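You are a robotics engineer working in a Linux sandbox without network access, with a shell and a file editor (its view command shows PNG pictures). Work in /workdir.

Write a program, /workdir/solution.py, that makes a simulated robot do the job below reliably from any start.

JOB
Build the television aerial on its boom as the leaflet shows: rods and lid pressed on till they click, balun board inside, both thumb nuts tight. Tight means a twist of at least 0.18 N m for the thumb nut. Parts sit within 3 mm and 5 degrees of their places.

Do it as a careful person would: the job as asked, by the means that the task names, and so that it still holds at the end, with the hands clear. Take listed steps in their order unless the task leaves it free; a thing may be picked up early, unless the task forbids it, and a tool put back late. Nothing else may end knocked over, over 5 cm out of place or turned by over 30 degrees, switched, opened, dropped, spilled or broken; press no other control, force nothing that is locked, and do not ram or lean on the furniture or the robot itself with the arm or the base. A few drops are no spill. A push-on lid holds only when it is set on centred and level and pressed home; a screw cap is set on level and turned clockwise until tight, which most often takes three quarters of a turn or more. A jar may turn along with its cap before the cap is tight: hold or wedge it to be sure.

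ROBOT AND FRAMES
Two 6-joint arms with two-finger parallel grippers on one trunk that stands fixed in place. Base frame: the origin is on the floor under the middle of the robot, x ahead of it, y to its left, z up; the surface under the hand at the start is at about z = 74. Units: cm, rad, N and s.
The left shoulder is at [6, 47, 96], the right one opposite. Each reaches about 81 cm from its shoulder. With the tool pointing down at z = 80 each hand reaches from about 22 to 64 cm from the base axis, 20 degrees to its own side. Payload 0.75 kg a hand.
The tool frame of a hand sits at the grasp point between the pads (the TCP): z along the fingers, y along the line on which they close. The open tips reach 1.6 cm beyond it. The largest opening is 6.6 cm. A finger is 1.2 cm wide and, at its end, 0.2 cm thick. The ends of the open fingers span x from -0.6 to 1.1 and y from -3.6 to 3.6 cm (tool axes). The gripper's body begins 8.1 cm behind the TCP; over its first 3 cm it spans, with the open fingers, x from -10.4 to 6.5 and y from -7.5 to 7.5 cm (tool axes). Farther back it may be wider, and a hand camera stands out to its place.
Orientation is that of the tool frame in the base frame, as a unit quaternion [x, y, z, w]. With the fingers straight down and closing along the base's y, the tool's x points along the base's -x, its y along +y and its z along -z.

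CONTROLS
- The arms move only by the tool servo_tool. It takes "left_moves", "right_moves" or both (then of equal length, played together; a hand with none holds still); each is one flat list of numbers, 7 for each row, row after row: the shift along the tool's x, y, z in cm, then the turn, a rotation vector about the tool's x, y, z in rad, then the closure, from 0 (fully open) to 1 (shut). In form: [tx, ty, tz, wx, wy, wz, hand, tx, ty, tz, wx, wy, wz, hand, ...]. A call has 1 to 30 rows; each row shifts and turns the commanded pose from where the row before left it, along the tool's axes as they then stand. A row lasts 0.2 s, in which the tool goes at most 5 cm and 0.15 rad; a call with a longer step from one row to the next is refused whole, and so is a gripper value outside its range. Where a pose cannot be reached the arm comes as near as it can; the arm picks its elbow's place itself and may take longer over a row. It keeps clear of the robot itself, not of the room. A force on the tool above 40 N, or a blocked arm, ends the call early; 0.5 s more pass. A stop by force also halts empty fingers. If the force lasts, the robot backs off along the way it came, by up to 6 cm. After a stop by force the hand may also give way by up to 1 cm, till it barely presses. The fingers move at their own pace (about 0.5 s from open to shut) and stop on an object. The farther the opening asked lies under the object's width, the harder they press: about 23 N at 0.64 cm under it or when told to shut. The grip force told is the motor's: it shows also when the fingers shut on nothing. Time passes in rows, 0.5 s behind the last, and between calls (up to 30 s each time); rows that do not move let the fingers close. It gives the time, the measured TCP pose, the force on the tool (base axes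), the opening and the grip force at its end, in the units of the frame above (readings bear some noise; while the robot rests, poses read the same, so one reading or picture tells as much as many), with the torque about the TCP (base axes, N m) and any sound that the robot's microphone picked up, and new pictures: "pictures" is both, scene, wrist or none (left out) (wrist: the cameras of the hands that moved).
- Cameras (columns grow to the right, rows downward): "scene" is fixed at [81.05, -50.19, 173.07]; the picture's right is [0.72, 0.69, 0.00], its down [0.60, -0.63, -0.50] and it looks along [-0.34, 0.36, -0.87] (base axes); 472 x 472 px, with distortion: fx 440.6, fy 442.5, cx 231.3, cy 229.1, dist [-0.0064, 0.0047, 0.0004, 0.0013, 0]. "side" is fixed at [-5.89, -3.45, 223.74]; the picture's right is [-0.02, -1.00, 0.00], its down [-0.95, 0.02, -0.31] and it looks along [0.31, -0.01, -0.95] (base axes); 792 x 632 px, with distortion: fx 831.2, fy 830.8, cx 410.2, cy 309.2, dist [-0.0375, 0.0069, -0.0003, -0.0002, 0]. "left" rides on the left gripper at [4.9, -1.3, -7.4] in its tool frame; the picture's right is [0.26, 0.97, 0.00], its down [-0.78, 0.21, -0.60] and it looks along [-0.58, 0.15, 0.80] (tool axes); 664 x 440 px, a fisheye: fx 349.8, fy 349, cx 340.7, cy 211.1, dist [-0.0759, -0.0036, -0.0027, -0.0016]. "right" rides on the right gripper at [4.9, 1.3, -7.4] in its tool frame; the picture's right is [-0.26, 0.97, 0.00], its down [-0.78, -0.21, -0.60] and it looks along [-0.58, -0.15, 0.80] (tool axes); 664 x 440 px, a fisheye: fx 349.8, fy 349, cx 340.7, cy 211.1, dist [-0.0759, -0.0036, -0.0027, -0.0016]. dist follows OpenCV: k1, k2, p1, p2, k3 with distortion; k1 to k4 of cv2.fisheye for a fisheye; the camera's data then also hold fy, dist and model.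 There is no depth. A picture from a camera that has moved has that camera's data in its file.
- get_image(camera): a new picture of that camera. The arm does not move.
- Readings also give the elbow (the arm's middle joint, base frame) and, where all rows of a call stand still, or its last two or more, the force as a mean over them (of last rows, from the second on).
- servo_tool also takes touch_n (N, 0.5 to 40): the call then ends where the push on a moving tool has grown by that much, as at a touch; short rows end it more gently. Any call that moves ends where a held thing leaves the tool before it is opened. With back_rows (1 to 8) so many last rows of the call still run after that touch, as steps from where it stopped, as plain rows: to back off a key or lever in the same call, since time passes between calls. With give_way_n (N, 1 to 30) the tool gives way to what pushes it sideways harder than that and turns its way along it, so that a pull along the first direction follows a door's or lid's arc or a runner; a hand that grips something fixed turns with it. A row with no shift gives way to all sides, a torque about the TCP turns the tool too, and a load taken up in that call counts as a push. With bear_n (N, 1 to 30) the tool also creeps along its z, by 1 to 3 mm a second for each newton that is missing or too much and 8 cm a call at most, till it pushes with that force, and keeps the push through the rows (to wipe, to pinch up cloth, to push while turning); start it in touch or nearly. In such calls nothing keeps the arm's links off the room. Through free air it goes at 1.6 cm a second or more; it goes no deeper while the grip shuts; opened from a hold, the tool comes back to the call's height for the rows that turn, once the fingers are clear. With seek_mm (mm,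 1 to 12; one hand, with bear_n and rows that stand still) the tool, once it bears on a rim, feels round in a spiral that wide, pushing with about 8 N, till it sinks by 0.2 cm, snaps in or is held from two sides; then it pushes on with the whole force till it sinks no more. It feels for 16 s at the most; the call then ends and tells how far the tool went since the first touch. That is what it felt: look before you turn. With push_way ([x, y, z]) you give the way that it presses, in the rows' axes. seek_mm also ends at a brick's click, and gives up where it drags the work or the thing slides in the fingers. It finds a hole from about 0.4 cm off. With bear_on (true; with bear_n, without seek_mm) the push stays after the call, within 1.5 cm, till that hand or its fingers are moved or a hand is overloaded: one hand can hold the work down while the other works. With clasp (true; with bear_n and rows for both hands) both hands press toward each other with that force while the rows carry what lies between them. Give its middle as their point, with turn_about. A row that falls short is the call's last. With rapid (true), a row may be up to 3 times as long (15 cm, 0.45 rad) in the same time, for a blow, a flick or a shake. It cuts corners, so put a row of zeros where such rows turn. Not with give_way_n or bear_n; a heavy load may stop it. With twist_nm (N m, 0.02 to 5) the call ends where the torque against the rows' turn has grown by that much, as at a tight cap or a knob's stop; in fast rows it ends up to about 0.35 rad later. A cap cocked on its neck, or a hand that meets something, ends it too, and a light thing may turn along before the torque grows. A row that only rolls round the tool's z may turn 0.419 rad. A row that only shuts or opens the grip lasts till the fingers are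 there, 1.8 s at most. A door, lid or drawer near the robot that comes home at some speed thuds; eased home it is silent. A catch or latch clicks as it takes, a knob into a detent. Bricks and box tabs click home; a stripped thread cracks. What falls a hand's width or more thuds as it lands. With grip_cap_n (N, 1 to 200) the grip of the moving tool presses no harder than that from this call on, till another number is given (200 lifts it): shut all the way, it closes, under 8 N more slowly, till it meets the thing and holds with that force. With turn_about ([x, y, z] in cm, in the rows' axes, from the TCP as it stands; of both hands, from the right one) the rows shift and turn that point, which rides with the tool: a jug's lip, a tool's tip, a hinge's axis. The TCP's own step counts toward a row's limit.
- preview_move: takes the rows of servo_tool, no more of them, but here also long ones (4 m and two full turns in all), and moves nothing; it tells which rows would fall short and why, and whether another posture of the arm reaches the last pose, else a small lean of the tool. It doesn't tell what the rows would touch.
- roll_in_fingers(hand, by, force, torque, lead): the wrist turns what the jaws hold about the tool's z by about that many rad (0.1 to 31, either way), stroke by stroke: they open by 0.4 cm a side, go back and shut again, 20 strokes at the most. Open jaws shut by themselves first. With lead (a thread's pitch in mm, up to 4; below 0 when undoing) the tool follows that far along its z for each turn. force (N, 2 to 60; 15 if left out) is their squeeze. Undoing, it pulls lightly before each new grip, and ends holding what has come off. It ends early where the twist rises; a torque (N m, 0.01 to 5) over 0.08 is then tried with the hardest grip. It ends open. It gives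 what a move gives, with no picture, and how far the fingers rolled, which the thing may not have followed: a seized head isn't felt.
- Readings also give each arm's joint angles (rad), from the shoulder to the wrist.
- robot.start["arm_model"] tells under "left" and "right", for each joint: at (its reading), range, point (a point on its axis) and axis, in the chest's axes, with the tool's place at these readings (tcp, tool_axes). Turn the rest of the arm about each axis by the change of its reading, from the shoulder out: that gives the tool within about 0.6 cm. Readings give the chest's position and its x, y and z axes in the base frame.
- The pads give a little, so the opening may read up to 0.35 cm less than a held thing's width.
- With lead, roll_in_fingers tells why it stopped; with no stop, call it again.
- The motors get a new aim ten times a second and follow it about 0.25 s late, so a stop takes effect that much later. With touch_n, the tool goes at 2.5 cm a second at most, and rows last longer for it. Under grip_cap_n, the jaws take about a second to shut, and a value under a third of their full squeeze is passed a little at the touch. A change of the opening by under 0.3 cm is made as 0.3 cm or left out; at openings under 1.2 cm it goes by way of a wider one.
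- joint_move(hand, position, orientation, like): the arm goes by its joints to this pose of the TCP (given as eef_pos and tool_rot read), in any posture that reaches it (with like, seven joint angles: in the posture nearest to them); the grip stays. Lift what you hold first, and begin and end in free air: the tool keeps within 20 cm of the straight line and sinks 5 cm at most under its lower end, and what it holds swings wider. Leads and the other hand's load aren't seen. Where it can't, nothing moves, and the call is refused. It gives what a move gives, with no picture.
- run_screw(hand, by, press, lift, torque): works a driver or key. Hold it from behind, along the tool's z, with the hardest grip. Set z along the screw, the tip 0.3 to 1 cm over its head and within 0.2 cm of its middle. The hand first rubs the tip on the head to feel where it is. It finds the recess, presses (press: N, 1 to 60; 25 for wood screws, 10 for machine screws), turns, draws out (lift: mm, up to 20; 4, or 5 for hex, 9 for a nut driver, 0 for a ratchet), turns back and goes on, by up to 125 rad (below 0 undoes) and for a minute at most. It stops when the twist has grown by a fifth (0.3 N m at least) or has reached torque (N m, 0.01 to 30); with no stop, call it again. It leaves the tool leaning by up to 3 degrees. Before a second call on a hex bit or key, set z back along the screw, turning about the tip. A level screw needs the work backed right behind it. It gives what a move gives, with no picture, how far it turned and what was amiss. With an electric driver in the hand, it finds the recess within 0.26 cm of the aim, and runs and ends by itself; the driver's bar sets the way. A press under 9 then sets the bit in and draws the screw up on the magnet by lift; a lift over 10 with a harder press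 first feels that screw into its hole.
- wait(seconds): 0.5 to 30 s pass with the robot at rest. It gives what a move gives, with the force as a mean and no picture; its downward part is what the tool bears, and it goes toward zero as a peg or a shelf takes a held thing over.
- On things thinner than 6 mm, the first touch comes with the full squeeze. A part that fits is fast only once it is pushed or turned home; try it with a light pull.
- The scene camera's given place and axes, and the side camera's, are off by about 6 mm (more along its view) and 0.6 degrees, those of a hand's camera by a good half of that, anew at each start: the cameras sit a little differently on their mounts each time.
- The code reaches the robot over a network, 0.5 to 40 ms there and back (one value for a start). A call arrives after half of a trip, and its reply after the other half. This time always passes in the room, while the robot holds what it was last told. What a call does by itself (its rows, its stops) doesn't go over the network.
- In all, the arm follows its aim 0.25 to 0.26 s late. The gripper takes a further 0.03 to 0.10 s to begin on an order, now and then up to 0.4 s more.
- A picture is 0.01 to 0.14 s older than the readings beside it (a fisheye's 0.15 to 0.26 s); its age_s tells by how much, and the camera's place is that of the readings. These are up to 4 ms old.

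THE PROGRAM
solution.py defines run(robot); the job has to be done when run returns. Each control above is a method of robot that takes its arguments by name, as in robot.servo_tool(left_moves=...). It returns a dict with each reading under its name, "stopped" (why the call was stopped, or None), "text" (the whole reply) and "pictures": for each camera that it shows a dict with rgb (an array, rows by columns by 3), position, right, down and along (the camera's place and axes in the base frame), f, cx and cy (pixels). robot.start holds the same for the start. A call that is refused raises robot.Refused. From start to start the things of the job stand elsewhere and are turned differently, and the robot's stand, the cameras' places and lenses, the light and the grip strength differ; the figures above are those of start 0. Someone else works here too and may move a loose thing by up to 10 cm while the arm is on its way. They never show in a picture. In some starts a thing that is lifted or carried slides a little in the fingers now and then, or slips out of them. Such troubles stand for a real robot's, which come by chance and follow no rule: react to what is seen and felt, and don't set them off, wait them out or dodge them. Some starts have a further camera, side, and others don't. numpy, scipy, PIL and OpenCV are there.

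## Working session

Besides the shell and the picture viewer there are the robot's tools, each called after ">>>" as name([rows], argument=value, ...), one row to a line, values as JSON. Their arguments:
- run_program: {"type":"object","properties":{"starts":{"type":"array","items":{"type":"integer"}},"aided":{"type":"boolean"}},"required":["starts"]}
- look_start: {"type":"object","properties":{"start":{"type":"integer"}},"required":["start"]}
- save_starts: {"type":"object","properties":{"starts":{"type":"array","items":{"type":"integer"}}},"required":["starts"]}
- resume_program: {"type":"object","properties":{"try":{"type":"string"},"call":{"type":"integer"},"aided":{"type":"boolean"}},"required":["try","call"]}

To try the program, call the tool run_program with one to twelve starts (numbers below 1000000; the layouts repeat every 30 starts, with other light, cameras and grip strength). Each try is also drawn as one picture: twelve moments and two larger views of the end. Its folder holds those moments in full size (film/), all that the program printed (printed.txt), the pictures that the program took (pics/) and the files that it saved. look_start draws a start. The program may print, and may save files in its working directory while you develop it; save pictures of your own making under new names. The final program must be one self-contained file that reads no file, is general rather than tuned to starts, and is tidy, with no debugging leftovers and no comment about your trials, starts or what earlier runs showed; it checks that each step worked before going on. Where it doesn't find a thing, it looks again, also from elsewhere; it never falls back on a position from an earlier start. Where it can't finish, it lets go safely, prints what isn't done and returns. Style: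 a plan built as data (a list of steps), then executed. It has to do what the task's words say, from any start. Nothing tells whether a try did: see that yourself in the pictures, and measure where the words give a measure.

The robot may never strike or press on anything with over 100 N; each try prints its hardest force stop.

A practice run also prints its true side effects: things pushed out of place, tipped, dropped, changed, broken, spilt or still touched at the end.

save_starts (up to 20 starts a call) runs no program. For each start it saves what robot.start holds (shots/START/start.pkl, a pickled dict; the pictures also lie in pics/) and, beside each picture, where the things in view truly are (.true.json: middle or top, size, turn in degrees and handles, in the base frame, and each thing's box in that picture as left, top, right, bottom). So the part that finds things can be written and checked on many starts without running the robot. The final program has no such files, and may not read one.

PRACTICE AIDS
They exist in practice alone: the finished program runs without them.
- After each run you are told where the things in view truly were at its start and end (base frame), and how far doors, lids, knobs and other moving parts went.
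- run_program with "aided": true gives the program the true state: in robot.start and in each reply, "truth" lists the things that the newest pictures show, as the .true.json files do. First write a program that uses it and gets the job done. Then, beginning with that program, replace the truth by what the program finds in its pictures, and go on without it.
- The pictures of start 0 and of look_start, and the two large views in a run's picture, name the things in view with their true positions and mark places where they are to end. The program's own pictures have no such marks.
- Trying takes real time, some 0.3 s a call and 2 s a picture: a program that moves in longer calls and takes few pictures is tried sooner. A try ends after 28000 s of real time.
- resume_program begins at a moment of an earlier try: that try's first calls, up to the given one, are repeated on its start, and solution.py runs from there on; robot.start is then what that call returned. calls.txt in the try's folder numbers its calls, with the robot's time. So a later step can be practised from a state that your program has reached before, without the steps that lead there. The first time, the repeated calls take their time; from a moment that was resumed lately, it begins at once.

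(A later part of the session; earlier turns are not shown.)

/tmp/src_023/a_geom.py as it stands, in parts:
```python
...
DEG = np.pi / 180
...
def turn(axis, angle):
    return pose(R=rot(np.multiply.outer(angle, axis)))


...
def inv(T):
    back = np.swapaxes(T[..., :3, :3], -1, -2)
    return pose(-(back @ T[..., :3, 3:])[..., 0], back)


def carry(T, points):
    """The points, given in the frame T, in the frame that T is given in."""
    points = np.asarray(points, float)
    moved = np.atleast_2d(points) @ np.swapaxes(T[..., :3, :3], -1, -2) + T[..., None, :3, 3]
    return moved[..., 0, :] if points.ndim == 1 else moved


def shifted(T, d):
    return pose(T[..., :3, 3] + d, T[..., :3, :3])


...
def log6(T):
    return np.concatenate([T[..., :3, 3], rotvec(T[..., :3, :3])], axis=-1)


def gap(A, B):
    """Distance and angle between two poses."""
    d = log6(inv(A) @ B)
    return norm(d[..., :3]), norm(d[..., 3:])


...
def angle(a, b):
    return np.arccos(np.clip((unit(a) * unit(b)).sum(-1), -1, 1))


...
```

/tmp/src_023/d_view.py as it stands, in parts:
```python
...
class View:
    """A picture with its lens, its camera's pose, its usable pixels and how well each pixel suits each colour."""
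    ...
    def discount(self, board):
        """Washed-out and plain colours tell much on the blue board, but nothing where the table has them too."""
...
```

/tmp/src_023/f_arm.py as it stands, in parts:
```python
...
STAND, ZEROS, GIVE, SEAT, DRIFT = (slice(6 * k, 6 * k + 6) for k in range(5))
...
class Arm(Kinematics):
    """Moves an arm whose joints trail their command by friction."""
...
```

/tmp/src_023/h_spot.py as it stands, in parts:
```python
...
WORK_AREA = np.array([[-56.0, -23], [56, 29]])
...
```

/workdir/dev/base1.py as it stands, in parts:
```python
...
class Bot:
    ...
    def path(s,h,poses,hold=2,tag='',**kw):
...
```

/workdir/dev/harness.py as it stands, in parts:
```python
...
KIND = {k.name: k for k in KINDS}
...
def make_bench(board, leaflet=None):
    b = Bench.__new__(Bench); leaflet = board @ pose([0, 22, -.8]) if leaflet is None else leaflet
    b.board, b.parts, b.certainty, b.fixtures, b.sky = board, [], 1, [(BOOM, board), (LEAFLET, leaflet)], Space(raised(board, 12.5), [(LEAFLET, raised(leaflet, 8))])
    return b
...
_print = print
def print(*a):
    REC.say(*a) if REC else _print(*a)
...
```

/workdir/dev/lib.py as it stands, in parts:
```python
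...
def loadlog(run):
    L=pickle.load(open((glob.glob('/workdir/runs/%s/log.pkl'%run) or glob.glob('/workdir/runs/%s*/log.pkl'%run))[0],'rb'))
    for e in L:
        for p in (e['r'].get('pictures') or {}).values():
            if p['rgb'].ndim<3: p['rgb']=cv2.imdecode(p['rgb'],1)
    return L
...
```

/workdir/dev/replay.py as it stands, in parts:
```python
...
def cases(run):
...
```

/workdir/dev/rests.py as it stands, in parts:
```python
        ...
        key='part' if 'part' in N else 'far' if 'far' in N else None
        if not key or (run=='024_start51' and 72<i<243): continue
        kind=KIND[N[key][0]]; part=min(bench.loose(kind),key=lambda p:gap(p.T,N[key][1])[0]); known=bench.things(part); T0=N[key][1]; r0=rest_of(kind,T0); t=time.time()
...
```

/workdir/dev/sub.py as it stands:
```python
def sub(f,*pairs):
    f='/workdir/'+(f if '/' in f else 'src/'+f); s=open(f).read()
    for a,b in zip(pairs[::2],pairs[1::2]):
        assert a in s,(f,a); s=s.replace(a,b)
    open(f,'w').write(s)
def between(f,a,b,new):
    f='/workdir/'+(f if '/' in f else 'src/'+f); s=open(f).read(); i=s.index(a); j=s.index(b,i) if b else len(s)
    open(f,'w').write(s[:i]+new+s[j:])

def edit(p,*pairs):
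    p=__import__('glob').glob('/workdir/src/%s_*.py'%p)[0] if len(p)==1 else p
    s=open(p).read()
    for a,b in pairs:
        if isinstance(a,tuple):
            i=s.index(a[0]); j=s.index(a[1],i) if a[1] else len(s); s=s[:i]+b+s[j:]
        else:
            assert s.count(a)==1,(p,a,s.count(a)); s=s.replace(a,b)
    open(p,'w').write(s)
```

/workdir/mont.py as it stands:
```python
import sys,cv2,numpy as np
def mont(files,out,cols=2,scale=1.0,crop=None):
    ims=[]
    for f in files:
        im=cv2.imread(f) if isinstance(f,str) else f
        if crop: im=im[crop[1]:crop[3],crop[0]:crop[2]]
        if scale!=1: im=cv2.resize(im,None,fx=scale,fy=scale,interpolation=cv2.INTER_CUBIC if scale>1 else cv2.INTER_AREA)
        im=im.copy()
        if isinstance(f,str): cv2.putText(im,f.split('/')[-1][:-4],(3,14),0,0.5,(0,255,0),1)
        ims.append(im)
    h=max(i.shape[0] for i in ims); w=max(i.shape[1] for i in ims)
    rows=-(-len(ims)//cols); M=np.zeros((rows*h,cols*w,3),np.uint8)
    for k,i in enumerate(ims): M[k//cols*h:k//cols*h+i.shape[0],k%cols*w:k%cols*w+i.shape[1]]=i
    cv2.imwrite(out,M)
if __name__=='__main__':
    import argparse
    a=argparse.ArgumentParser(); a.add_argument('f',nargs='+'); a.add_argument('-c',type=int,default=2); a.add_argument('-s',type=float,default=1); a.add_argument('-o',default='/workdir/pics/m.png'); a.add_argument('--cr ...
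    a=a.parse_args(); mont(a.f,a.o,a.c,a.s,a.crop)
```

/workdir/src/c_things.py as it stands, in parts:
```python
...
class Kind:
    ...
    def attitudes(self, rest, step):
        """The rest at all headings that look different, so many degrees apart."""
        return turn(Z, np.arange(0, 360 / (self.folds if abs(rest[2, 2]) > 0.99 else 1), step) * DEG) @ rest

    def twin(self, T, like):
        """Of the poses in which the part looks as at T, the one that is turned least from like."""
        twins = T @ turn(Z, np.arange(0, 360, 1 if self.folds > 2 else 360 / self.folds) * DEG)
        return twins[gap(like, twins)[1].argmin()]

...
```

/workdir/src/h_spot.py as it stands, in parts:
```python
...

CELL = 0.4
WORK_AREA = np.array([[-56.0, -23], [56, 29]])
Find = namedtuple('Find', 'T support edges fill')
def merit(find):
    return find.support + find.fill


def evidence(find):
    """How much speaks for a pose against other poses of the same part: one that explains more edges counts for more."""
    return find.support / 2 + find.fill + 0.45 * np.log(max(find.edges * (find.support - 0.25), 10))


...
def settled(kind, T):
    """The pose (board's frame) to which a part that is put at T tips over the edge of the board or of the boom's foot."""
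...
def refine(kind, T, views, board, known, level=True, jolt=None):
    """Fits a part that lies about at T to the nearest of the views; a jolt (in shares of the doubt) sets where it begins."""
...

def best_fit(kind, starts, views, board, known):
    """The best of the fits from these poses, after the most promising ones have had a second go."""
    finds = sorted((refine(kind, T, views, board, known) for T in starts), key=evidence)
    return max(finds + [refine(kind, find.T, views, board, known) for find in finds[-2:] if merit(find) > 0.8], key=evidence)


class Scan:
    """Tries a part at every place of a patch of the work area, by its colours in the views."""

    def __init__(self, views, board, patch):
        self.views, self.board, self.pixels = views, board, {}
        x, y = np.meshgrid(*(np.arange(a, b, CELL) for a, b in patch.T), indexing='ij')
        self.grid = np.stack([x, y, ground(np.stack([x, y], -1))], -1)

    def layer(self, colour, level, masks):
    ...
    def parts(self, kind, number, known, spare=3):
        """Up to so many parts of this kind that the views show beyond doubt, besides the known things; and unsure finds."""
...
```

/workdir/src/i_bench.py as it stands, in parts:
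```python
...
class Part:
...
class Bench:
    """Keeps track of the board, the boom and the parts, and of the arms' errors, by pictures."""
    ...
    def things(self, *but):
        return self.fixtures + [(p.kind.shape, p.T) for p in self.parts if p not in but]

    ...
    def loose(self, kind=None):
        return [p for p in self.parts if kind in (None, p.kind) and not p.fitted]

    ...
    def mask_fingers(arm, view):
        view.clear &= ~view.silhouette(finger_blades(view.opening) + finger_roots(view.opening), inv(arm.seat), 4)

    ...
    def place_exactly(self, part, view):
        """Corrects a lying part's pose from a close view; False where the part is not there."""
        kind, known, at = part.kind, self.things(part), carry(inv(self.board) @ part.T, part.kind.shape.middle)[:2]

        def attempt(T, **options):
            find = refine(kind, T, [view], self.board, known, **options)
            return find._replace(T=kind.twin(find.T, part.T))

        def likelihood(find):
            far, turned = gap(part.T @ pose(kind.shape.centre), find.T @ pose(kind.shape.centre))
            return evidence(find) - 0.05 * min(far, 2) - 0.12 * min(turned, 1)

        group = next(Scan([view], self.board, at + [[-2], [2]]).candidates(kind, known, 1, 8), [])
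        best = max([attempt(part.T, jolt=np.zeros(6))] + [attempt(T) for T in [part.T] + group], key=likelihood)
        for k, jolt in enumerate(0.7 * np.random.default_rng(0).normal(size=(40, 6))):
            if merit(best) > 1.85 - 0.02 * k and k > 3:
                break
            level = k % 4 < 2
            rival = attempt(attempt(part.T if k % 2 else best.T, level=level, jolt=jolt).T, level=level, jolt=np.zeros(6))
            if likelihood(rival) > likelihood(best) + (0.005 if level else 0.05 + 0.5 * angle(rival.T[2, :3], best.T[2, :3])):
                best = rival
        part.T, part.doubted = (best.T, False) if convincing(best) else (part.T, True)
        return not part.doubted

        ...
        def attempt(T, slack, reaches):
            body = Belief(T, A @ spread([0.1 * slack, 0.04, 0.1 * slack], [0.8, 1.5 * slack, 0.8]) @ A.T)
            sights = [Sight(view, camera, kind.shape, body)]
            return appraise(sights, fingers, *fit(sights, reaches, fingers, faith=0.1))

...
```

```bash
cd /workdir && export OMP_NUM_THREADS=1 && cat > dev/la.py <<'EOF'
# la.py RUN... : evidence of look-alike starts
__name__='x'; exec(open('/workdir/dev/replay.py').read())
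def rest_of(kind,T): return int(np.argmin([min(angle(T[2,:3]*s,r[2,:3]) for s in ([1,1,1],[-1,-1,1])[:min(kind.folds,2)]) for r in kind.rests]))
def look_alikes(self, T):
    along = T[:3, 1] if abs(T[2, 1]) < 0.7 else T[:3, 0]
    poses = turn(Z, np.arctan2(along[1], along[0])) @ np.concatenate([self.attitudes(rest, 90) for rest in self.rests])
    heart = self.shape.centre * Z
    poses = poses[(np.abs(poses[:, :3, 1] @ T[:3, 1]) > .7) | (self.shape.radius < 5)]
    return shifted(poses, (carry(T, heart) - carry(poses, heart)) * [1, 1, 0])
for run in sys.argv[1:]:
    far=[]
    for i,N,v,arm,bench,said in cases(run):
        key='part' if 'part' in N else 'far' if 'far' in N else None
        if not key or (run=='024_start51' and (72<i<243 or i>345)): continue
        kind=KIND[N[key][0]]; part=min(bench.loose(kind),key=lambda p:gap(p.T,N[key][1])[0]); known=bench.things(part); T0=N[key][1]; r0=rest_of(kind,T0); t=time.time()
        if key=='far':
            far.append(v)
            if len(far)<2: continue
            views,far=far,[]
        else: views=[v]
        out=[]
        for S in look_alikes(kind,inv(bench.board)@T0):
            S=bench.board@settled(kind,S); fs=[]
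            for j in (np.zeros(6),None):
                f=refine(kind,S,views,bench.board,known,jolt=j); f=refine(kind,f.T,views,bench.board,known,jolt=np.zeros(6)); fs.append(f)
            f=max(fs,key=evidence); d=gap(T0,kind.twin(f.T,T0)); out.append((evidence(f),'%d%s %.0f/%.0f e%.2f(%.2f %d %.2f)'%(rest_of(kind,f.T),'ds'[f is fs[1]],10*d[0],d[1]/DEG,evidence(f),f.support,f.edges,f.fill)))
        _print(run[4:],i,kind.name,r0,key,[o[1] for o in sorted(out,reverse=True)[:4]],'%.1f s'%(time.time()-t),flush=True)
EOF
(timeout 550 python dev/la.py 024_start51 > /tmp/r51.txt 2>&1 & timeout 550 python dev/la.py 024_start52 > /tmp/r52.txt 2>&1; wait); cat /tmp/r51.txt /tmp/r52.txt
```

```text
start51 36 lid 0 part ['0d 0/0 e3.28(0.98 92 0.90)', '1d 26/179 e2.91(0.52 179 0.91)', '3s 44/111 e2.79(0.48 227 0.77)', '0s 4/90 e2.78(0.59 114 0.84)'] 0.6 s
start51 48 lid 0 part ['0d 0/0 e3.42(1.00 120 0.89)', '1s 26/180 e3.10(0.59 202 0.89)', '0d 6/90 e2.77(0.59 113 0.83)', '3s 30/121 e2.68(0.54 125 0.79)'] 0.6 s
start51 63 lid 2 far ['2d 1/1 e3.45(0.95 154 0.87)', '3d 4/90 e3.31(0.84 148 0.87)', '2d 26/179 e3.29(0.96 106 0.87)', '3d 26/179 e3.08(0.79 105 0.87)'] 0.8 s
start51 66 lid 2 part ['2d 0/1 e3.58(0.93 184 0.93)', '2d 26/180 e3.45(1.00 118 0.93)', '3s 5/89 e3.21(0.70 178 0.88)', '1s 20/121 e2.82(0.53 180 0.80)'] 0.6 s
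start51 245 dipole 0 part ['0d 0/0 e3.83(0.85 377 0.97)', '0d 1/180 e3.66(0.79 322 0.95)', '1d 33/180 e3.39(0.60 330 0.96)', '1s 29/180 e3.24(0.56 295 0.93)'] 0.6 s
start51 258 dipole 2 part ['2d 0/0 e3.52(0.68 339 0.94)', '2s 36/177 e3.46(0.61 365 0.96)', '1s 25/179 e1.86(0.22 190 0.71)', '0s 35/179 e1.85(0.16 242 0.74)'] 0.6 s
start51 273 dipole 1 far ['1d 1/1 e3.34(0.61 363 0.84)', '1d 1/180 e3.10(0.54 353 0.75)', '0d 31/178 e2.88(0.41 385 0.83)', '0d 31/180 e2.66(0.38 380 0.73)'] 0.8 s
start51 278 dipole 1 part ['1s 0/0 e3.69(0.83 318 0.93)', '1d 0/180 e3.41(0.66 309 0.89)', '0d 34/180 e3.25(0.55 350 0.88)', '0d 34/180 e3.10(0.50 317 0.88)'] 0.6 s
start51 294 dipole 2 part ['2d 0/0 e3.83(0.90 362 0.92)', '2s 34/180 e3.49(0.66 330 0.96)', '0d 27/180 e2.41(0.37 205 0.77)', '0d 28/91 e2.33(0.35 223 0.76)'] 0.5 s
start51 307 dipole 0 far ['0s 1/1 e3.15(0.47 594 0.72)', '0d 0/180 e2.93(0.42 592 0.63)', '1d 32/178 e2.72(0.36 557 0.71)', '1d 33/176 e2.46(0.33 538 0.63)'] 0.9 s
start51 312 reflector 0 part ['0s 0/0 e3.47(0.63 515 0.78)', '0d 0/180 e3.44(0.62 500 0.79)', '3s 92/131 e3.24(0.58 493 0.66)', '2d 51/58 e2.98(0.45 493 0.68)'] 0.7 s
start51 326 reflector 1 far ['1s 97/180 e3.36(0.64 409 0.77)', '1d 2/3 e3.32(0.62 402 0.75)', '3s 43/175 e3.23(0.55 434 0.76)', '2d 10/180 e2.77(0.42 417 0.65)'] 0.5 s
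start51 330 reflector 1 part ['1d 10/9 e3.57(0.62 559 0.87)', '1d 104/179 e3.45(0.52 626 0.88)', '3d 111/138 e2.98(0.42 492 0.77)', '3d 67/179 e2.86(0.40 479 0.72)'] 0.8 s
start51 344 reflector 0 far ['0d 3/2 e2.93(0.46 511 0.60)', '0d 2/180 e2.53(0.37 487 0.51)', '3s 80/165 e1.89(0.28 485 0.49)', '1d 70/173 e1.45(0.16 723 0.33)'] 1.0 s
start52 41 lid 0 part ['0d 0/0 e3.31(1.00 126 0.76)', '1d 26/177 e3.09(0.64 215 0.77)', '3s 25/105 e2.92(0.71 109 0.80)', '1s 16/177 e2.72(0.50 187 0.75)'] 0.6 s
start52 53 lid 2 far ['2d 28/179 e3.51(0.97 158 0.89)', '3d 28/179 e3.36(0.88 145 0.89)', '2d 3/2 e3.28(0.92 109 0.89)', '3d 6/90 e3.16(0.85 101 0.89)'] 1.1 s
start52 55 lid 2 part ['2d 0/0 e3.58(0.98 177 0.90)', '2s 26/180 e3.40(0.99 118 0.89)', '3s 5/90 e3.24(0.73 169 0.90)', '3s 27/178 e2.94(0.69 120 0.80)'] 0.7 s
start52 70 lid 1 far ['0d 23/179 e3.45(0.96 122 0.96)', '1d 1/1 e3.36(0.71 202 0.96)', '0d 25/179 e2.87(0.62 119 0.85)', '1d 4/89 e2.82(0.48 200 0.85)'] 1.1 s
start52 72 lid 1 part ['1s 0/0 e3.74(0.96 220 0.98)', '0s 26/180 e3.49(0.97 126 0.98)', '1d 7/90 e3.10(0.58 237 0.84)', '0d 26/179 e3.01(0.67 134 0.87)'] 0.7 s
start52 86 lid 1 part ['1d 0/0 e3.65(0.96 183 0.98)', '1d 8/86 e3.63(0.94 189 0.97)', '0s 26/180 e3.51(0.98 123 0.99)', '0d 28/179 e3.46(0.94 126 0.98)'] 0.7 s
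start52 101 lid 3 far ['3d 26/180 e3.26(0.84 137 0.87)', '3d 2/0 e3.14(0.88 93 0.87)', '2d 26/179 e2.93(0.65 150 0.77)', '2d 4/90 e2.80(0.66 101 0.79)'] 0.8 s
start52 103 lid 3 part ['3s 26/180 e3.46(0.84 177 0.95)', '3d 0/0 e3.41(1.00 106 0.94)', '2s 12/90 e3.08(0.74 104 0.95)', '3s 2/90 e2.77(0.65 70 0.94)'] 0.6 s
start52 119 lid 0 far ['0d 2/0 e3.42(0.99 123 0.90)', '1d 28/179 e3.08(0.57 212 0.90)', '0d 5/90 e2.68(0.56 118 0.79)', '1d 26/179 e2.41(0.37 205 0.79)'] 1.0 s
start52 121 dipole 0 part ['0d 0/0 e3.79(0.91 360 0.87)', '0s 0/180 e3.56(0.80 368 0.77)', '1d 34/180 e3.22(0.56 316 0.86)', '1d 34/179 e3.06(0.52 329 0.77)'] 0.6 s
start52 133 dipole 0 part ['0s 0/0 e3.43(0.79 262 0.80)', '0s 0/179 e3.38(0.73 208 0.95)', '1s 35/170 e2.36(0.34 201 0.88)', '1s 37/179 e2.28(0.34 213 0.77)'] 0.6 s
start52 145 dipole 2 part ['2d 4/5 e3.39(0.74 256 0.84)', '2s 33/177 e2.56(0.38 285 0.76)', '1s 27/95 e2.26(0.33 263 0.75)', '1s 26/176 e1.93(0.30 295 0.61)'] 0.6 s
start52 164 dipole 1 far ['1d 2/2 e3.91(0.86 502 0.90)', '1s 2/180 e3.61(0.72 506 0.79)', '0d 31/177 e3.54(0.58 574 0.89)', '0d 30/180 e3.27(0.51 581 0.75)'] 0.9 s
start52 166 dipole 1 part ['1s 6/5 e3.49(0.76 285 0.87)', '1s 5/176 e3.11(0.56 276 0.83)', '0s 32/178 e2.83(0.41 308 0.86)', '0s 31/175 e2.42(0.34 291 0.80)'] 0.6 s
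start52 176 dipole 2 part ['2s 0/0 e3.56(0.85 295 0.81)', '2d 34/180 e3.06(0.56 257 0.81)', '1s 16/168 e1.74(0.21 181 0.60)', '0d 28/93 e1.74(0.33 162 0.42)'] 0.4 s
start52 188 dipole 0 far ['0d 2/1 e4.01(0.86 620 0.90)', '0d 2/180 e3.75(0.77 614 0.77)', '1s 32/179 e3.70(0.68 550 0.90)', '1s 32/180 e3.49(0.61 557 0.79)'] 1.0 s
start52 191 reflector 0 part ['0d 0/0 e3.59(0.70 472 0.83)', '0s 0/180 e3.53(0.65 465 0.85)', '3d 93/130 e3.13(0.50 501 0.71)', '2d 49/58 e2.92(0.43 491 0.69)'] 0.7 s
start52 207 reflector 1 far ['1d 3/2 e3.68(0.59 837 0.84)', '1s 97/180 e3.68(0.58 845 0.84)', '3s 26/179 e3.46(0.49 869 0.80)', '0s 73/174 e2.97(0.44 559 0.65)'] 1.0 s
start52 209 reflector 1 part ['1s 1/0 e3.62(0.68 474 0.90)', '1d 102/180 e3.41(0.51 573 0.90)', '3d 102/135 e3.03(0.42 515 0.81)', '0s 56/180 e3.02(0.47 508 0.66)'] 0.8 s
start52 224 reflector 0 far ['0d 2/1 e3.92(0.78 592 0.95)', '0d 2/180 e3.59(0.70 587 0.74)', '3s 87/158 e2.86(0.37 762 0.65)', '3s 98/167 e1.59(0.13 949 0.49)'] 1.0 s
start52 226 reflector 0 part ['0s 11/20 e3.32(0.61 283 0.93)', '0s 12/177 e2.61(0.42 265 0.67)', '1s 69/110 e1.64(0.20 396 0.50)', '3s 83/160 e1.63(0.14 353 0.52)'] 0.6 s
start52 242 reflector 2 far ['3d 113/179 e3.70(0.64 735 0.83)', '1s 113/175 e3.66(0.62 747 0.82)', '2d 8/3 e3.32(0.50 731 0.72)', '3s 61/72 e2.81(0.37 714 0.60)'] 1.0 s
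start52 244 reflector 2 part ['2d 0/0 e2.94(0.45 271 0.90)', '3d 113/177 e2.86(0.46 259 0.82)', '0s 25/37 e2.21(0.32 312 0.64)', '1d 17/176 e1.99(0.29 385 0.60)'] 0.6 s
start52 259 reflector 0 far ['0s 3/0 e3.94(0.78 551 0.99)', '0s 4/180 e3.64(0.70 547 0.81)', '3s 91/164 e1.60(0.13 885 0.50)', '1d 53/178 e1.57(0.16 820 0.46)'] 1.0 s
```

```bash
cd /workdir && export OMP_NUM_THREADS=1 && cat dev/multi.py | head -20; python dev/multi.py 024_start52:205,207,209,240,242,244 024_start51:324,326,330 raw s=1 c=3; python -c "
import cv2; print(cv2.imread('pics/m.png').shape)"
```

```text
# multi.py RUN:call,call RUN:call ... [s=scale] [c=cols] [raw] [crop=x0,y0,x1,y1]
exec(open('/workdir/dev/lib.py').read())
O=dict(a.split('=') for a in sys.argv[1:] if '=' in a); ims=[]
for a in sys.argv[1:]:
    if ':' not in a: continue
    run,calls=a.split(':'); L=loadlog(run); off=int(O.get('off',0))
    for i in map(int,calls.split(',')):
        im=shown(L[i-off],float(O.get('s',1)),crop='crop' in O and list(map(int,O['crop'].split(','))),things='raw' not in sys.argv).copy(); cv2.putText(im,'%s %d'%(run,i),(5,20),0,0.5,(255,255,255),2); ims.append(im)
mont(ims,'/workdir/pics/m.png',int(O.get('c',2)))
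(1368, 1872, 3)Traceback (most recent call last):
  File "/workdir/dev/multi.py", line 8, in <module>
    im=shown(L[i-off],float(O.get('s',1)),crop='crop' in O and list(map(int,O['crop'].split(','))),things='raw' not in sys.argv).copy(); cv2.putText(im,'%s %d'%(run,i),(5,20),0,0.5,(255,255,255),2); ims.append(im)
       ~~~~~^^^^^^^^^^^^^^^^^^^^^^^^^^^^^^^^^^^^^^^^^^^^^^^^^^^^^^^^^^^^^^^^^^^^^^^^^^^^^^^^^^^^^^^^^^^^^^^^^^^^^^^^^^^^^^^^^^^^
  File "<string>", line 49, in shown
IndexError: list index out of range
```

```bash
cd /workdir && export OMP_NUM_THREADS=1 && python - <<'EOF'
exec(open('/workdir/dev/lib.py').read())
for r in ('024_start52','024_start51'):
    L=loadlog(r); _print(r,[i for i,e in enumerate(L) if e['r'].get('pictures') and i>190])
EOF
```

```text
024_start52 [191, 198, 205, 207, 209, 215, 222, 224, 226, 233, 240, 242, 244, 251, 257, 259]
024_start51 [194, 202, 210, 218, 226, 234, 241, 243, 245, 251, 258, 267, 273, 275, 278, 289, 294, 300, 307, 309, 312, 321, 326, 328, 330, 336, 344, 346, 348, 350, 357, 364, 366, 368, 374, 381, 383]
```

```bash
cd /workdir && export OMP_NUM_THREADS=1 && python dev/multi.py 024_start52:205,207,209,240,242,244 024_start51:326,330,368 raw s=0.9 c=3
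```

```text
(no output)
```

View /workdir/pics/m.png

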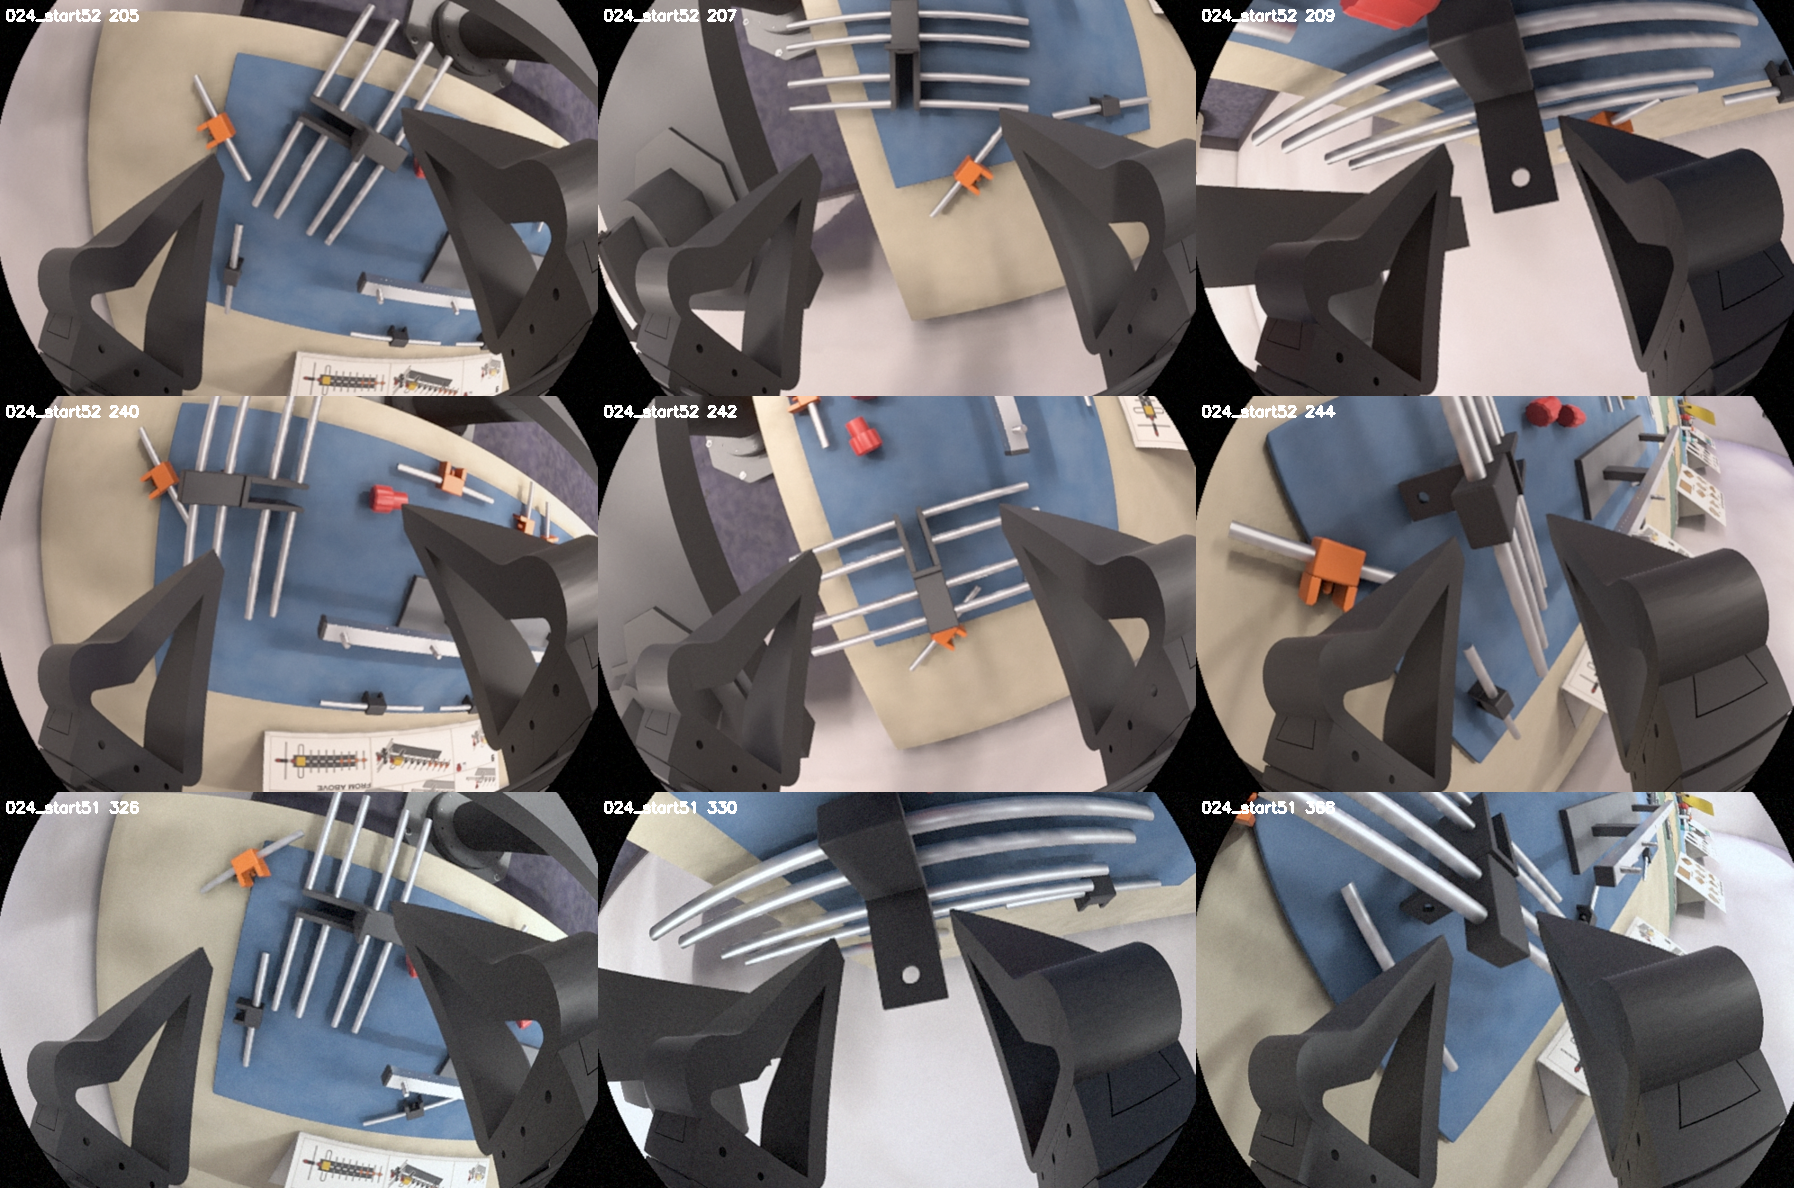

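```bash
cd /workdir && export OMP_NUM_THREADS=1 && python - <<'EOF'
import sys; sys.path.append('dev')
from sub import edit
edit('c',('''    def twin(self, T, like):''','''    def look_alikes(self, T):
        """Where a part that seems to lie at T may lie instead: in the same place and square to it, on any of its rests."""
        along, heart = T[:3, 1 if abs(T[2, 1]) < 0.7 else 0], self.shape.centre * Z
        poses = turn(Z, np.arctan2(along[1], along[0])) @ np.concatenate([self.attitudes(rest, 90) for rest in self.rests])
        poses = poses[(np.abs(poses[:, :3, 1] @ T[:3, 1]) > 0.7) | (self.shape.radius < 5)]
        return shifted(poses, (carry(T, heart) - carry(poses, heart)) * [1, 1, 0])

    def lies_oddly(self, T):
        return np.argmin([angle(T[2, :3], rest[2, :3]) for rest in self.rests]) >= self.common

    def twin(self, T, like):'''))
edit('h',(('def best_fit(','class Scan'),'''def second_thoughts(kind, find, views, board, known):
    """Fits from the poses that may be mistaken for this find, for the parts that can lie in more than the common ways."""
    if merit(find) < 0.8 or kind.common == len(kind.rests):
        return []
    starts = [board @ settled(kind, T) for T in kind.look_alikes(inv(board) @ find.T)]
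    rough = [refine(kind, T, views, board, known, jolt=jolt) for T in starts for jolt in (None, NO_JOLT)[len(views) > 1:]]
    return [refine(kind, find.T, views, board, known, jolt=NO_JOLT) for find in rough if merit(find) > 0.8]


def best_fit(kind, starts, views, board, known):
    """The best of the fits from these poses, after the most promising ones have had a second go."""
    def likelihood(find):
        return evidence(find) - 0.1 * kind.lies_oddly(find.T)

    finds = sorted((refine(kind, T, views, board, known) for T in starts), key=likelihood)
    best = max(finds + [refine(kind, find.T, views, board, known) for find in finds[-2:] if merit(find) > 0.8], key=likelihood)
    return max([best] + second_thoughts(kind, best, views, board, known), key=likelihood)


'''),("CELL = 0.4\n","CELL, NO_JOLT = 0.4, np.zeros(6)\n"))
edit('i',("""        best = max([attempt(part.T, jolt=np.zeros(6))] + [attempt(T) for T in [part.T] + group], key=likelihood)
""","""        best = max([attempt(part.T, jolt=NO_JOLT)] + [attempt(T) for T in [part.T] + group], key=likelihood)
        rivals = [find._replace(T=kind.twin(find.T, part.T)) for find in second_thoughts(kind, best, [view], self.board, known)]
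        best = max([best] + rivals, key=likelihood)
"""),("level=level, jolt=np.zeros(6))","level=level, jolt=NO_JOLT)"))
EOF
sed -i "s/run=='024_start51' and 72<i<243/run=='024_start51' and (72<i<243 or i>345)/" dev/rests.py
(timeout 550 python dev/rests.py 024_start51 > /tmp/r51.txt 2>&1 & timeout 550 python dev/rests.py 024_start52 > /tmp/r52.txt 2>&1; wait); cat /tmp/r51.txt /tmp/r52.txt
```

```text
024_start51 36 lid 0 close ['0 0/0 0.98', '0 0/0 0.98', '0 0/0 0.98', '0 0/0 0.98'] 3.3 s
024_start51 48 lid 0 close ['0 0/0 1.00', '0 0/0 1.00', '0 0/0 1.00', '0 0/0 1.00'] 3.2 s
024_start51 63 lid 2 FAR [(2, '0.6 1', [0.96, 154.55, 0.87])] 1.4 s
024_start51 66 lid 2 close ['2 0/0 0.93', '2 0/0 0.93', '2 0/0 0.93', '2 0/0 0.93'] 3.4 s
024_start51 245 dipole 0 close ['0 0/0 0.84', '1 34/178 0.57', '0 0/0 0.84'] 3.3 s
024_start51 258 dipole 2 close ['2 16/8 0.39', '2 0/0 0.82', '2 0/0 0.82'] 4.1 s
024_start51 273 dipole 1 FAR [(1, '1.7 2', [0.62, 363.29, 0.83])] 3.0 s
024_start51 278 dipole 1 close ['1 0/0 0.83', '1 0/0 0.83', '1 0/0 0.83'] 3.3 s
024_start51 294 dipole 2 close ['2 0/0 0.90', '2 0/0 0.90', '2 0/0 0.90'] 3.2 s
024_start51 307 dipole 0 FAR [(0, '0.8 1', [0.47, 593.69, 0.72])] 3.2 s
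024_start51 312 reflector 0 close ['0 0/0 0.63', '0 0/0 0.63', '0 0/0 0.63', '0 0/0 0.63'] 8.2 s
024_start51 326 reflector 1 FAR [(1, '98.6 180', [0.68, 399.66, 0.77])] 1.7 s
024_start51 330 reflector 1 close ['1 3/2 0.41', '1 3/2 0.40', '1 3/2 0.41', '1 3/1 0.65'] 8.3 s
024_start51 344 reflector 0 FAR [] 0.9 s
024_start52 41 lid 0 close ['0 0/0 1.00', '0 0/0 1.00', '1 26/177 0.25', '0 0/0 1.00'] 3.8 s
024_start52 53 lid 2 FAR [(2, '27.5 179', [0.97, 158.41, 0.89])] 2.0 s
024_start52 55 lid 2 close ['2 0/0 0.98', '2 0/0 0.98', '2 0/0 0.98', '2 0/0 0.98'] 3.8 s
024_start52 70 lid 1 FAR [(0, '23.2 179', [0.96, 122.92, 0.96])] 3.1 s
024_start52 72 lid 1 close ['1 0/0 0.96', '1 0/0 0.96', '1 0/0 0.96', '0 26/180 0.97'] 4.1 s
024_start52 86 lid 1 close ['1 0/0 0.75', '1 0/0 0.74', '1 0/1 0.72', '1 0/0 0.72'] 3.7 s
024_start52 101 lid 3 FAR [(3, '26.2 180', [0.84, 137.13, 0.87])] 1.5 s
024_start52 103 lid 3 close ['3 26/180 0.82', '3 26/180 0.84', '3 26/180 0.84', '3 0/0 1.00'] 3.5 s
024_start52 119 lid 0 FAR [(0, '1.9 0', [0.99, 123.22, 0.9])] 3.0 s
024_start52 121 dipole 0 close ['0 0/0 0.90', '0 0/0 0.91', '0 0/0 0.91'] 3.3 s
024_start52 133 dipole 0 close ['0 0/0 0.79', '0 0/0 0.79', '0 0/179 0.73'] 4.5 s
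024_start52 145 dipole 2 close ['2 0/0 0.27', '2 0/0 0.27', '2 0/0 0.43'] 4.5 s
024_start52 164 dipole 1 FAR [(1, '1.8 1', [0.87, 515.17, 0.9])] 2.8 s
024_start52 166 dipole 1 close ['1 0/0 0.60', '1 0/0 0.60', '1 0/0 0.60'] 4.3 s
024_start52 176 dipole 2 close ['2 0/0 0.85', '2 0/0 0.85', '2 0/0 0.85'] 2.4 s
024_start52 188 dipole 0 FAR [(0, '1.7 1', [0.86, 620.24, 0.9])] 3.2 s
024_start52 191 reflector 0 close ['0 0/0 0.70', '0 0/0 0.70', '0 0/0 0.70', '0 0/0 0.70'] 6.6 s
024_start52 207 reflector 1 FAR [(1, '97.8 180', [0.59, 840.93, 0.85])] 3.1 s
024_start52 209 reflector 1 close ['1 0/0 0.67', '1 0/0 0.68', '1 0/0 0.68', '1 0/0 0.67'] 7.3 s
024_start52 224 reflector 0 FAR [(0, '1.7 1', [0.78, 592.47, 0.95])] 2.5 s
024_start52 226 reflector 0 close ['0 0/0 0.37', '0 0/0 0.41', '0 0/0 0.41', '0 0/0 0.41'] 3.2 s
024_start52 242 reflector 2 FAR [(3, '113.2 179', [0.64, 735.27, 0.83])] 3.1 s
024_start52 244 reflector 2 close ['2 13/4 0.74', '2 13/4 0.74', '2 13/4 0.74', '2 13/4 0.74'] 3.6 s
024_start52 259 reflector 0 FAR [(0, '3.2 0', [0.79, 551.68, 0.99])] 2.0 s
```

```bash
cd /workdir && awk '$1>=525 && $1<=600' runs/023_start53/trace.txt | cut -c1-150; echo; awk '$1>=385 && $1<=470' runs/023_start43/trace.txt | cut -c1-150
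```

```text
527 1092 STOP stopped in row 9 (right hand): the held thing left the tool; the commanded pose is now the measured one
527 1092 set the dipole on its stud: stopped on the way
534 1104 stock 13
539 1116 stock 13
543 1129 stock 14
543 1129 set the dipole on its stud: no way to bring a dipole to its place
548 1152 stock 14
548 1152 PICK dipole right at [40. -8.] lean 11 9 w 2.6 to [ 45. -12.  82.]
550 1160   exact True [-4.5 0.7 0.6|1.1 15.0 -0.2] sup 0.50 fill 0.97 n 306
550 1160 set the dipole on its stud: the dipole lies differently
550 1160 set the dipole on its stud: no way to bring a dipole to its place
554 1179 stock 14
554 1179 PICK dipole right at [40. -8.] lean 11 9 w 2.6 to [ 45. -12.  82.]
556 1187   exact False [0.0 0.0 0.0|0.0 0.0 0.0] sup 0.30 fill 0.97 n 300
556 1187 set the dipole on its stud: the dipole is not where it lay
560 1199 stock 14
560 1199 PICK dipole right at [40. -8.] lean 11 9 w 2.6 to [ 45. -12.  82.]
562 1207   exact True [-4.9 0.7 0.5|0.9 15.8 -0.2] sup 0.52 fill 0.97 n 317
562 1207 set the dipole on its stud: the dipole lies differently
562 1207 set the dipole on its stud: no way to bring a dipole to its place
566 1224 stock 14
566 1224 PICK dipole right at [40. -8.] lean 20 19 w 2.6 to [ 45. -12.  82.]
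569 1238   exact True [-2.8 -0.2 2.1|1.5 11.5 -0.0] sup 0.64 fill 0.98 n 354
569 1238 set the dipole on its stud: the dipole lies differently
569 1238 set the dipole on its stud: no way to bring a dipole to its place
573 1260 stock 14
573 1260 PICK dipole right at [40. -8.] lean 11 9 w 2.6 to [ 45. -12.  82.]
575 1269   exact False [0.0 0.0 0.0|0.0 0.0 0.0] sup 0.30 fill 0.91 n 307
575 1269 set the dipole on its stud: the dipole is not where it lay
579 1281 stock 14
579 1281 PICK dipole right at [40. -8.] lean 11 9 w 2.6 to [ 45. -12.  82.]
581 1290   exact True [-5.1 0.6 0.3|1.0 15.9 -0.2] sup 0.53 fill 0.97 n 294
581 1290 set the dipole on its stud: the dipole lies differently
581 1290 set the dipole on its stud: no way to bring a dipole to its place
585 1309 stock 14
585 1309 PICK dipole right at [40. -8.] lean 20 19 w 2.6 to [ 45. -12.  82.]
588 1324   exact True [-2.6 -0.3 0.6|0.6 9.6 0.1] sup 0.61 fill 0.98 n 357
588 1324 set the dipole on its stud: the dipole lies differently
588 1324 Not done: set the dipole on its stud; tighten the dipole's thumb nut; lay the balun board in; press on the lid; set the reflector on its stud

387 738   hold [0.6 0.2 -0.5|0.4 0.3 0.2] sup 0.94 fill 0.94 n 486 w 4.95
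390 743 PICK dipole right at [ 33. -22.] lean 0 0 w 2.6 to [ 46. -20.  82.]
394 756   exact True [0.6 -0.3 -1.8|-0.0 -0.8 -0.2] sup 0.91 fill 0.93 n 366
400 764 STOP stopped in row 8 (right hand): the held thing left the tool; the commanded pose is now the measured one
400 764 set the dipole on its stud: stopped on the way
407 775 stock 13
412 789 stock 13
417 803 stock 13
421 816 stock 13
426 831 stock 13
431 844 stock 13
436 860 stock 14
436 860 PICK dipole right at [ 37. -19.] lean 0 0 w 2.6 to [ 46. -20.  82.]
438 865   exact True [-1.6 0.6 -7.9|-0.5 1.5 -0.7] sup 0.43 fill 0.92 n 311
438 865 set the dipole on its stud: the dipole lies differently
438 865 PICK dipole right at [ 37. -19.] lean 1 0 w 5.0 to [ 57. -26.  75.]
440 874   exact True [1.2 -1.4 0.3|-0.3 -0.2 0.4] sup 0.52 fill 0.93 n 381
446 886   hold [-2.1 -0.3 -0.1|1.1 -0.1 1.8] sup 0.50 fill 0.82 n 400 w 4.95
449 891 PICK dipole right at [ 57. -26.] lean 0 0 w 2.6 to [ 46. -20.  82.]
451 896   exact True [-0.7 -0.9 -5.9|0.2 0.4 -0.4] sup 0.34 fill 0.88 n 326
457 909   hold None w 2.37
457 909 set the dipole on its stud: cannot make out how the dipole is held
458 911   hold None w 2.37
460 918   hold None w 2.37
463 922 PICK dipole right at [ 33. -24.] lean 0 0 w 2.6 to [ 46. -20.  82.]
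465 925   exact True [2.3 0.9 -3.5|1.0 2.8 0.9] sup 0.43 fill 0.90 n 328
470 935 STOP stopped in row 7 (right hand): the held thing left the tool; the commanded pose is now the measured one
470 935 set the dipole on its stud: stopped on the way
```

```bash
cd /workdir && export OMP_NUM_THREADS=1 && cat > dev/redo.py <<'EOF'
# redo.py RUN KIND first last : redo far and close fits of one kind between two calls
exec(open('/workdir/dev/lib.py').read())
run,kind,a,b=sys.argv[1],KIND[sys.argv[2]],int(sys.argv[3]),int(sys.argv[4]); L=loadlog(run); far=[]
def rest_of(T): return int(np.argmin([angle(T[2,:3],r[2,:3]) for r in kind.rests]))
for i in range(a,b):
    e=L[i]; N={}
    for n in e['notes']: N.update(n)
    if 'camera' not in N or 'hold' in N: continue
    s=N['view']; v=View(e['r']['pictures'][s]); v.opening=e['r'][s+'_width']; v.camera=N['camera']
    class R: start=L[0]['r']
    arm=Arm(R,s); arm.error[SEAT]=log6(inv(arm.mount)@N['seat']); bench=make_bench(N['board'],N['leaflet']); bench.parts=[Part(KIND[k],T) for k,T in N['things']]
    Bench.mask_fingers(arm,v); v.discount(bench.board); t=time.time()
    if 'part' in N:
        if N['part'][0]!=kind.name: continue
        part=bench.loose(kind)[0]; r0=rest_of(part.T); ok=bench.place_exactly(part,v); f=refine(kind,part.T,[v],bench.board,bench.things(part),jolt=NO_JOLT)
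        _print(i,'close',r0,'->',ok,rest_of(part.T),part.T[:3,3].round(1),'tilt %.0f'%(angle(part.T[2,:3],kind.rests[rest_of(part.T)][2,:3])/DEG),'yaw %.0f'%(np.arctan2(part.T[1,1],part.T[0,1])/DEG),np.round(f[1:],2),'%.1f s'%(time.time()-t)); far=[]
    else:
        far.append(v)
        if any('stock' in n.get('say','') for n in e['notes']):
            known=[th for th in bench.things() if th[0] is not kind.shape]; at=carry(inv(bench.board),v.camera[:3,3])[:2]
            sure,un=Scan(far,bench.board,np.clip(at+[[-25],[25]],*WORK_AREA)).parts(kind,1,known); far=[]
            _print(i,'far',[[(rest_of(f.T),f.T[:3,3].round(1),'yaw %.0f'%(np.arctan2(f.T[1,1],f.T[0,1])/DEG),np.round(f[1:],2)) for f in x] for x in(sure,un[:1])],'%.1f s'%(time.time()-t))
EOF
python dev/redo.py 023_start53 dipole 528 590 > /tmp/a.txt 2>&1 & python dev/redo.py 023_start43 dipole 401 520 > /tmp/b.txt 2>&1; wait; cat /tmp/a.txt; echo; cat /tmp/b.txt
```

```text
534 far [[], []] 1.2 s
539 far [[], [(2, array([26.9, 20.4, 78.1]), 'yaw -84', array([  0.28, 110.38,   0.75]))]] 2.1 s
543 far [[(1, array([39.1, -7.5, 78. ]), 'yaw 120', array([  0.88, 125.74,   0.99]))], []] 2.4 s
548 far [[(1, array([39.1, -7.4, 78.1]), 'yaw 120', array([  0.88, 555.48,   1.  ]))], []] 3.3 s
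550 close 0 -> True 1 [39.2 -7.4 78.1] tilt 16 yaw 120 [  0.89 302.07   0.96] 1.4 s
554 far [[(1, array([39.1, -7.4, 78.1]), 'yaw 120', array([  0.88, 553.25,   0.99]))], [(2, array([ 41. , -10.7,  77.7]), 'yaw -59', array([  0.3 , 307.83,   0.95]))]] 4.7 s
556 close 0 -> True 1 [39.2 -7.4 78.1] tilt 16 yaw 120 [  0.87 286.55   0.96] 1.4 s
560 far [[(1, array([39.1, -7.4, 78.1]), 'yaw 120', array([  0.89, 551.03,   0.99]))], []] 4.7 s
562 close 0 -> True 1 [39.2 -7.4 78.1] tilt 16 yaw 120 [  0.88 302.02   0.95] 1.6 s
566 far [[(1, array([39.1, -7.4, 78.1]), 'yaw 120', array([  0.87, 553.99,   0.99]))], []] 3.7 s
569 close 0 -> True 1 [39.1 -7.3 78.3] tilt 15 yaw 120 [  0.84 331.26   0.99] 1.3 s
573 far [[(1, array([39.1, -7.4, 78.2]), 'yaw 120', array([  0.88, 555.42,   0.99]))], []] 5.9 s
575 close 0 -> True 1 [39.2 -7.4 78.1] tilt 16 yaw 120 [  0.88 282.48   0.94] 1.9 s
579 far [[(1, array([39.2, -7.4, 78.1]), 'yaw 120', array([  0.88, 552.58,   0.99]))], []] 5.8 s
581 close 0 -> True 1 [39.2 -7.4 78.1] tilt 16 yaw 120 [  0.86 282.75   0.94] 1.5 s
585 far [[(1, array([39.1, -7.4, 78.1]), 'yaw 120', array([  0.88, 554.52,   0.99]))], []] 3.9 s
588 close 0 -> True 1 [39.1 -7.3 78.2] tilt 15 yaw 120 [  0.85 335.6    0.98] 1.3 s

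407 far [[(1, array([ 36.6, -18.5,  77.6]), 'yaw 96', array([  0.8 , 125.71,   0.92]))], [(2, array([ 37.3, -21.9,  77.2]), 'yaw 96', array([  0.36, 140.54,   0.78]))]] 2.2 s
412 far [[], [(2, array([27.7,  7.1, 78. ]), 'yaw -85', array([ 0.41, 76.07,  0.75]))]] 2.2 s
417 far [[(1, array([ 36.5, -18.6,  77.5]), 'yaw 97', array([  0.85, 143.1 ,   0.9 ]))], []] 3.0 s
421 far [[], [(0, array([ 52.6, -39.3,  74.8]), 'yaw 177', array([  0.33, 229.38,   0.78]))]] 4.0 s
426 far [[], [(0, array([28. , 23. , 74.5]), 'yaw 93', array([  0.21, 130.02,   0.7 ]))]] 2.0 s
431 far [[], [(0, array([ 34.8, -22.3,  74.8]), 'yaw 179', array([  0.18, 144.25,   0.74]))]] 1.6 s
436 far [[], [(2, array([26.4,  1.1, 76.9]), 'yaw -90', array([  0.28, 348.08,   0.75]))]] 3.0 s
438 close 0 -> True 1 [ 36.7 -18.6  77.4] tilt 1 yaw 96 [  0.8  287.54   0.92] 1.6 s
440 close 0 -> True 1 [ 36.6 -18.4  77.4] tilt 0 yaw 96 [  0.77 338.02   0.93] 1.6 s
451 close 0 -> True 1 [ 57.1 -26.2  77.6] tilt 1 yaw 75 [  0.84 291.92   0.93] 1.4 s
465 close 0 -> True 1 [ 33.6 -24.3  77.6] tilt 0 yaw -89 [  0.74 293.78   0.91] 1.8 s
477 far [[(0, array([ 42.9, -24.6,  75.8]), 'yaw -83', array([  0.86, 552.15,   0.91]))], []] 5.0 s
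480 close 0 -> True 0 [ 42.9 -24.7  75.8] tilt 14 yaw -84 [  0.84 377.76   0.92] 1.8 s
482 close 0 -> True 0 [ 42.9 -24.6  75.8] tilt 14 yaw -84 [  0.83 366.06   0.91] 1.7 s
```

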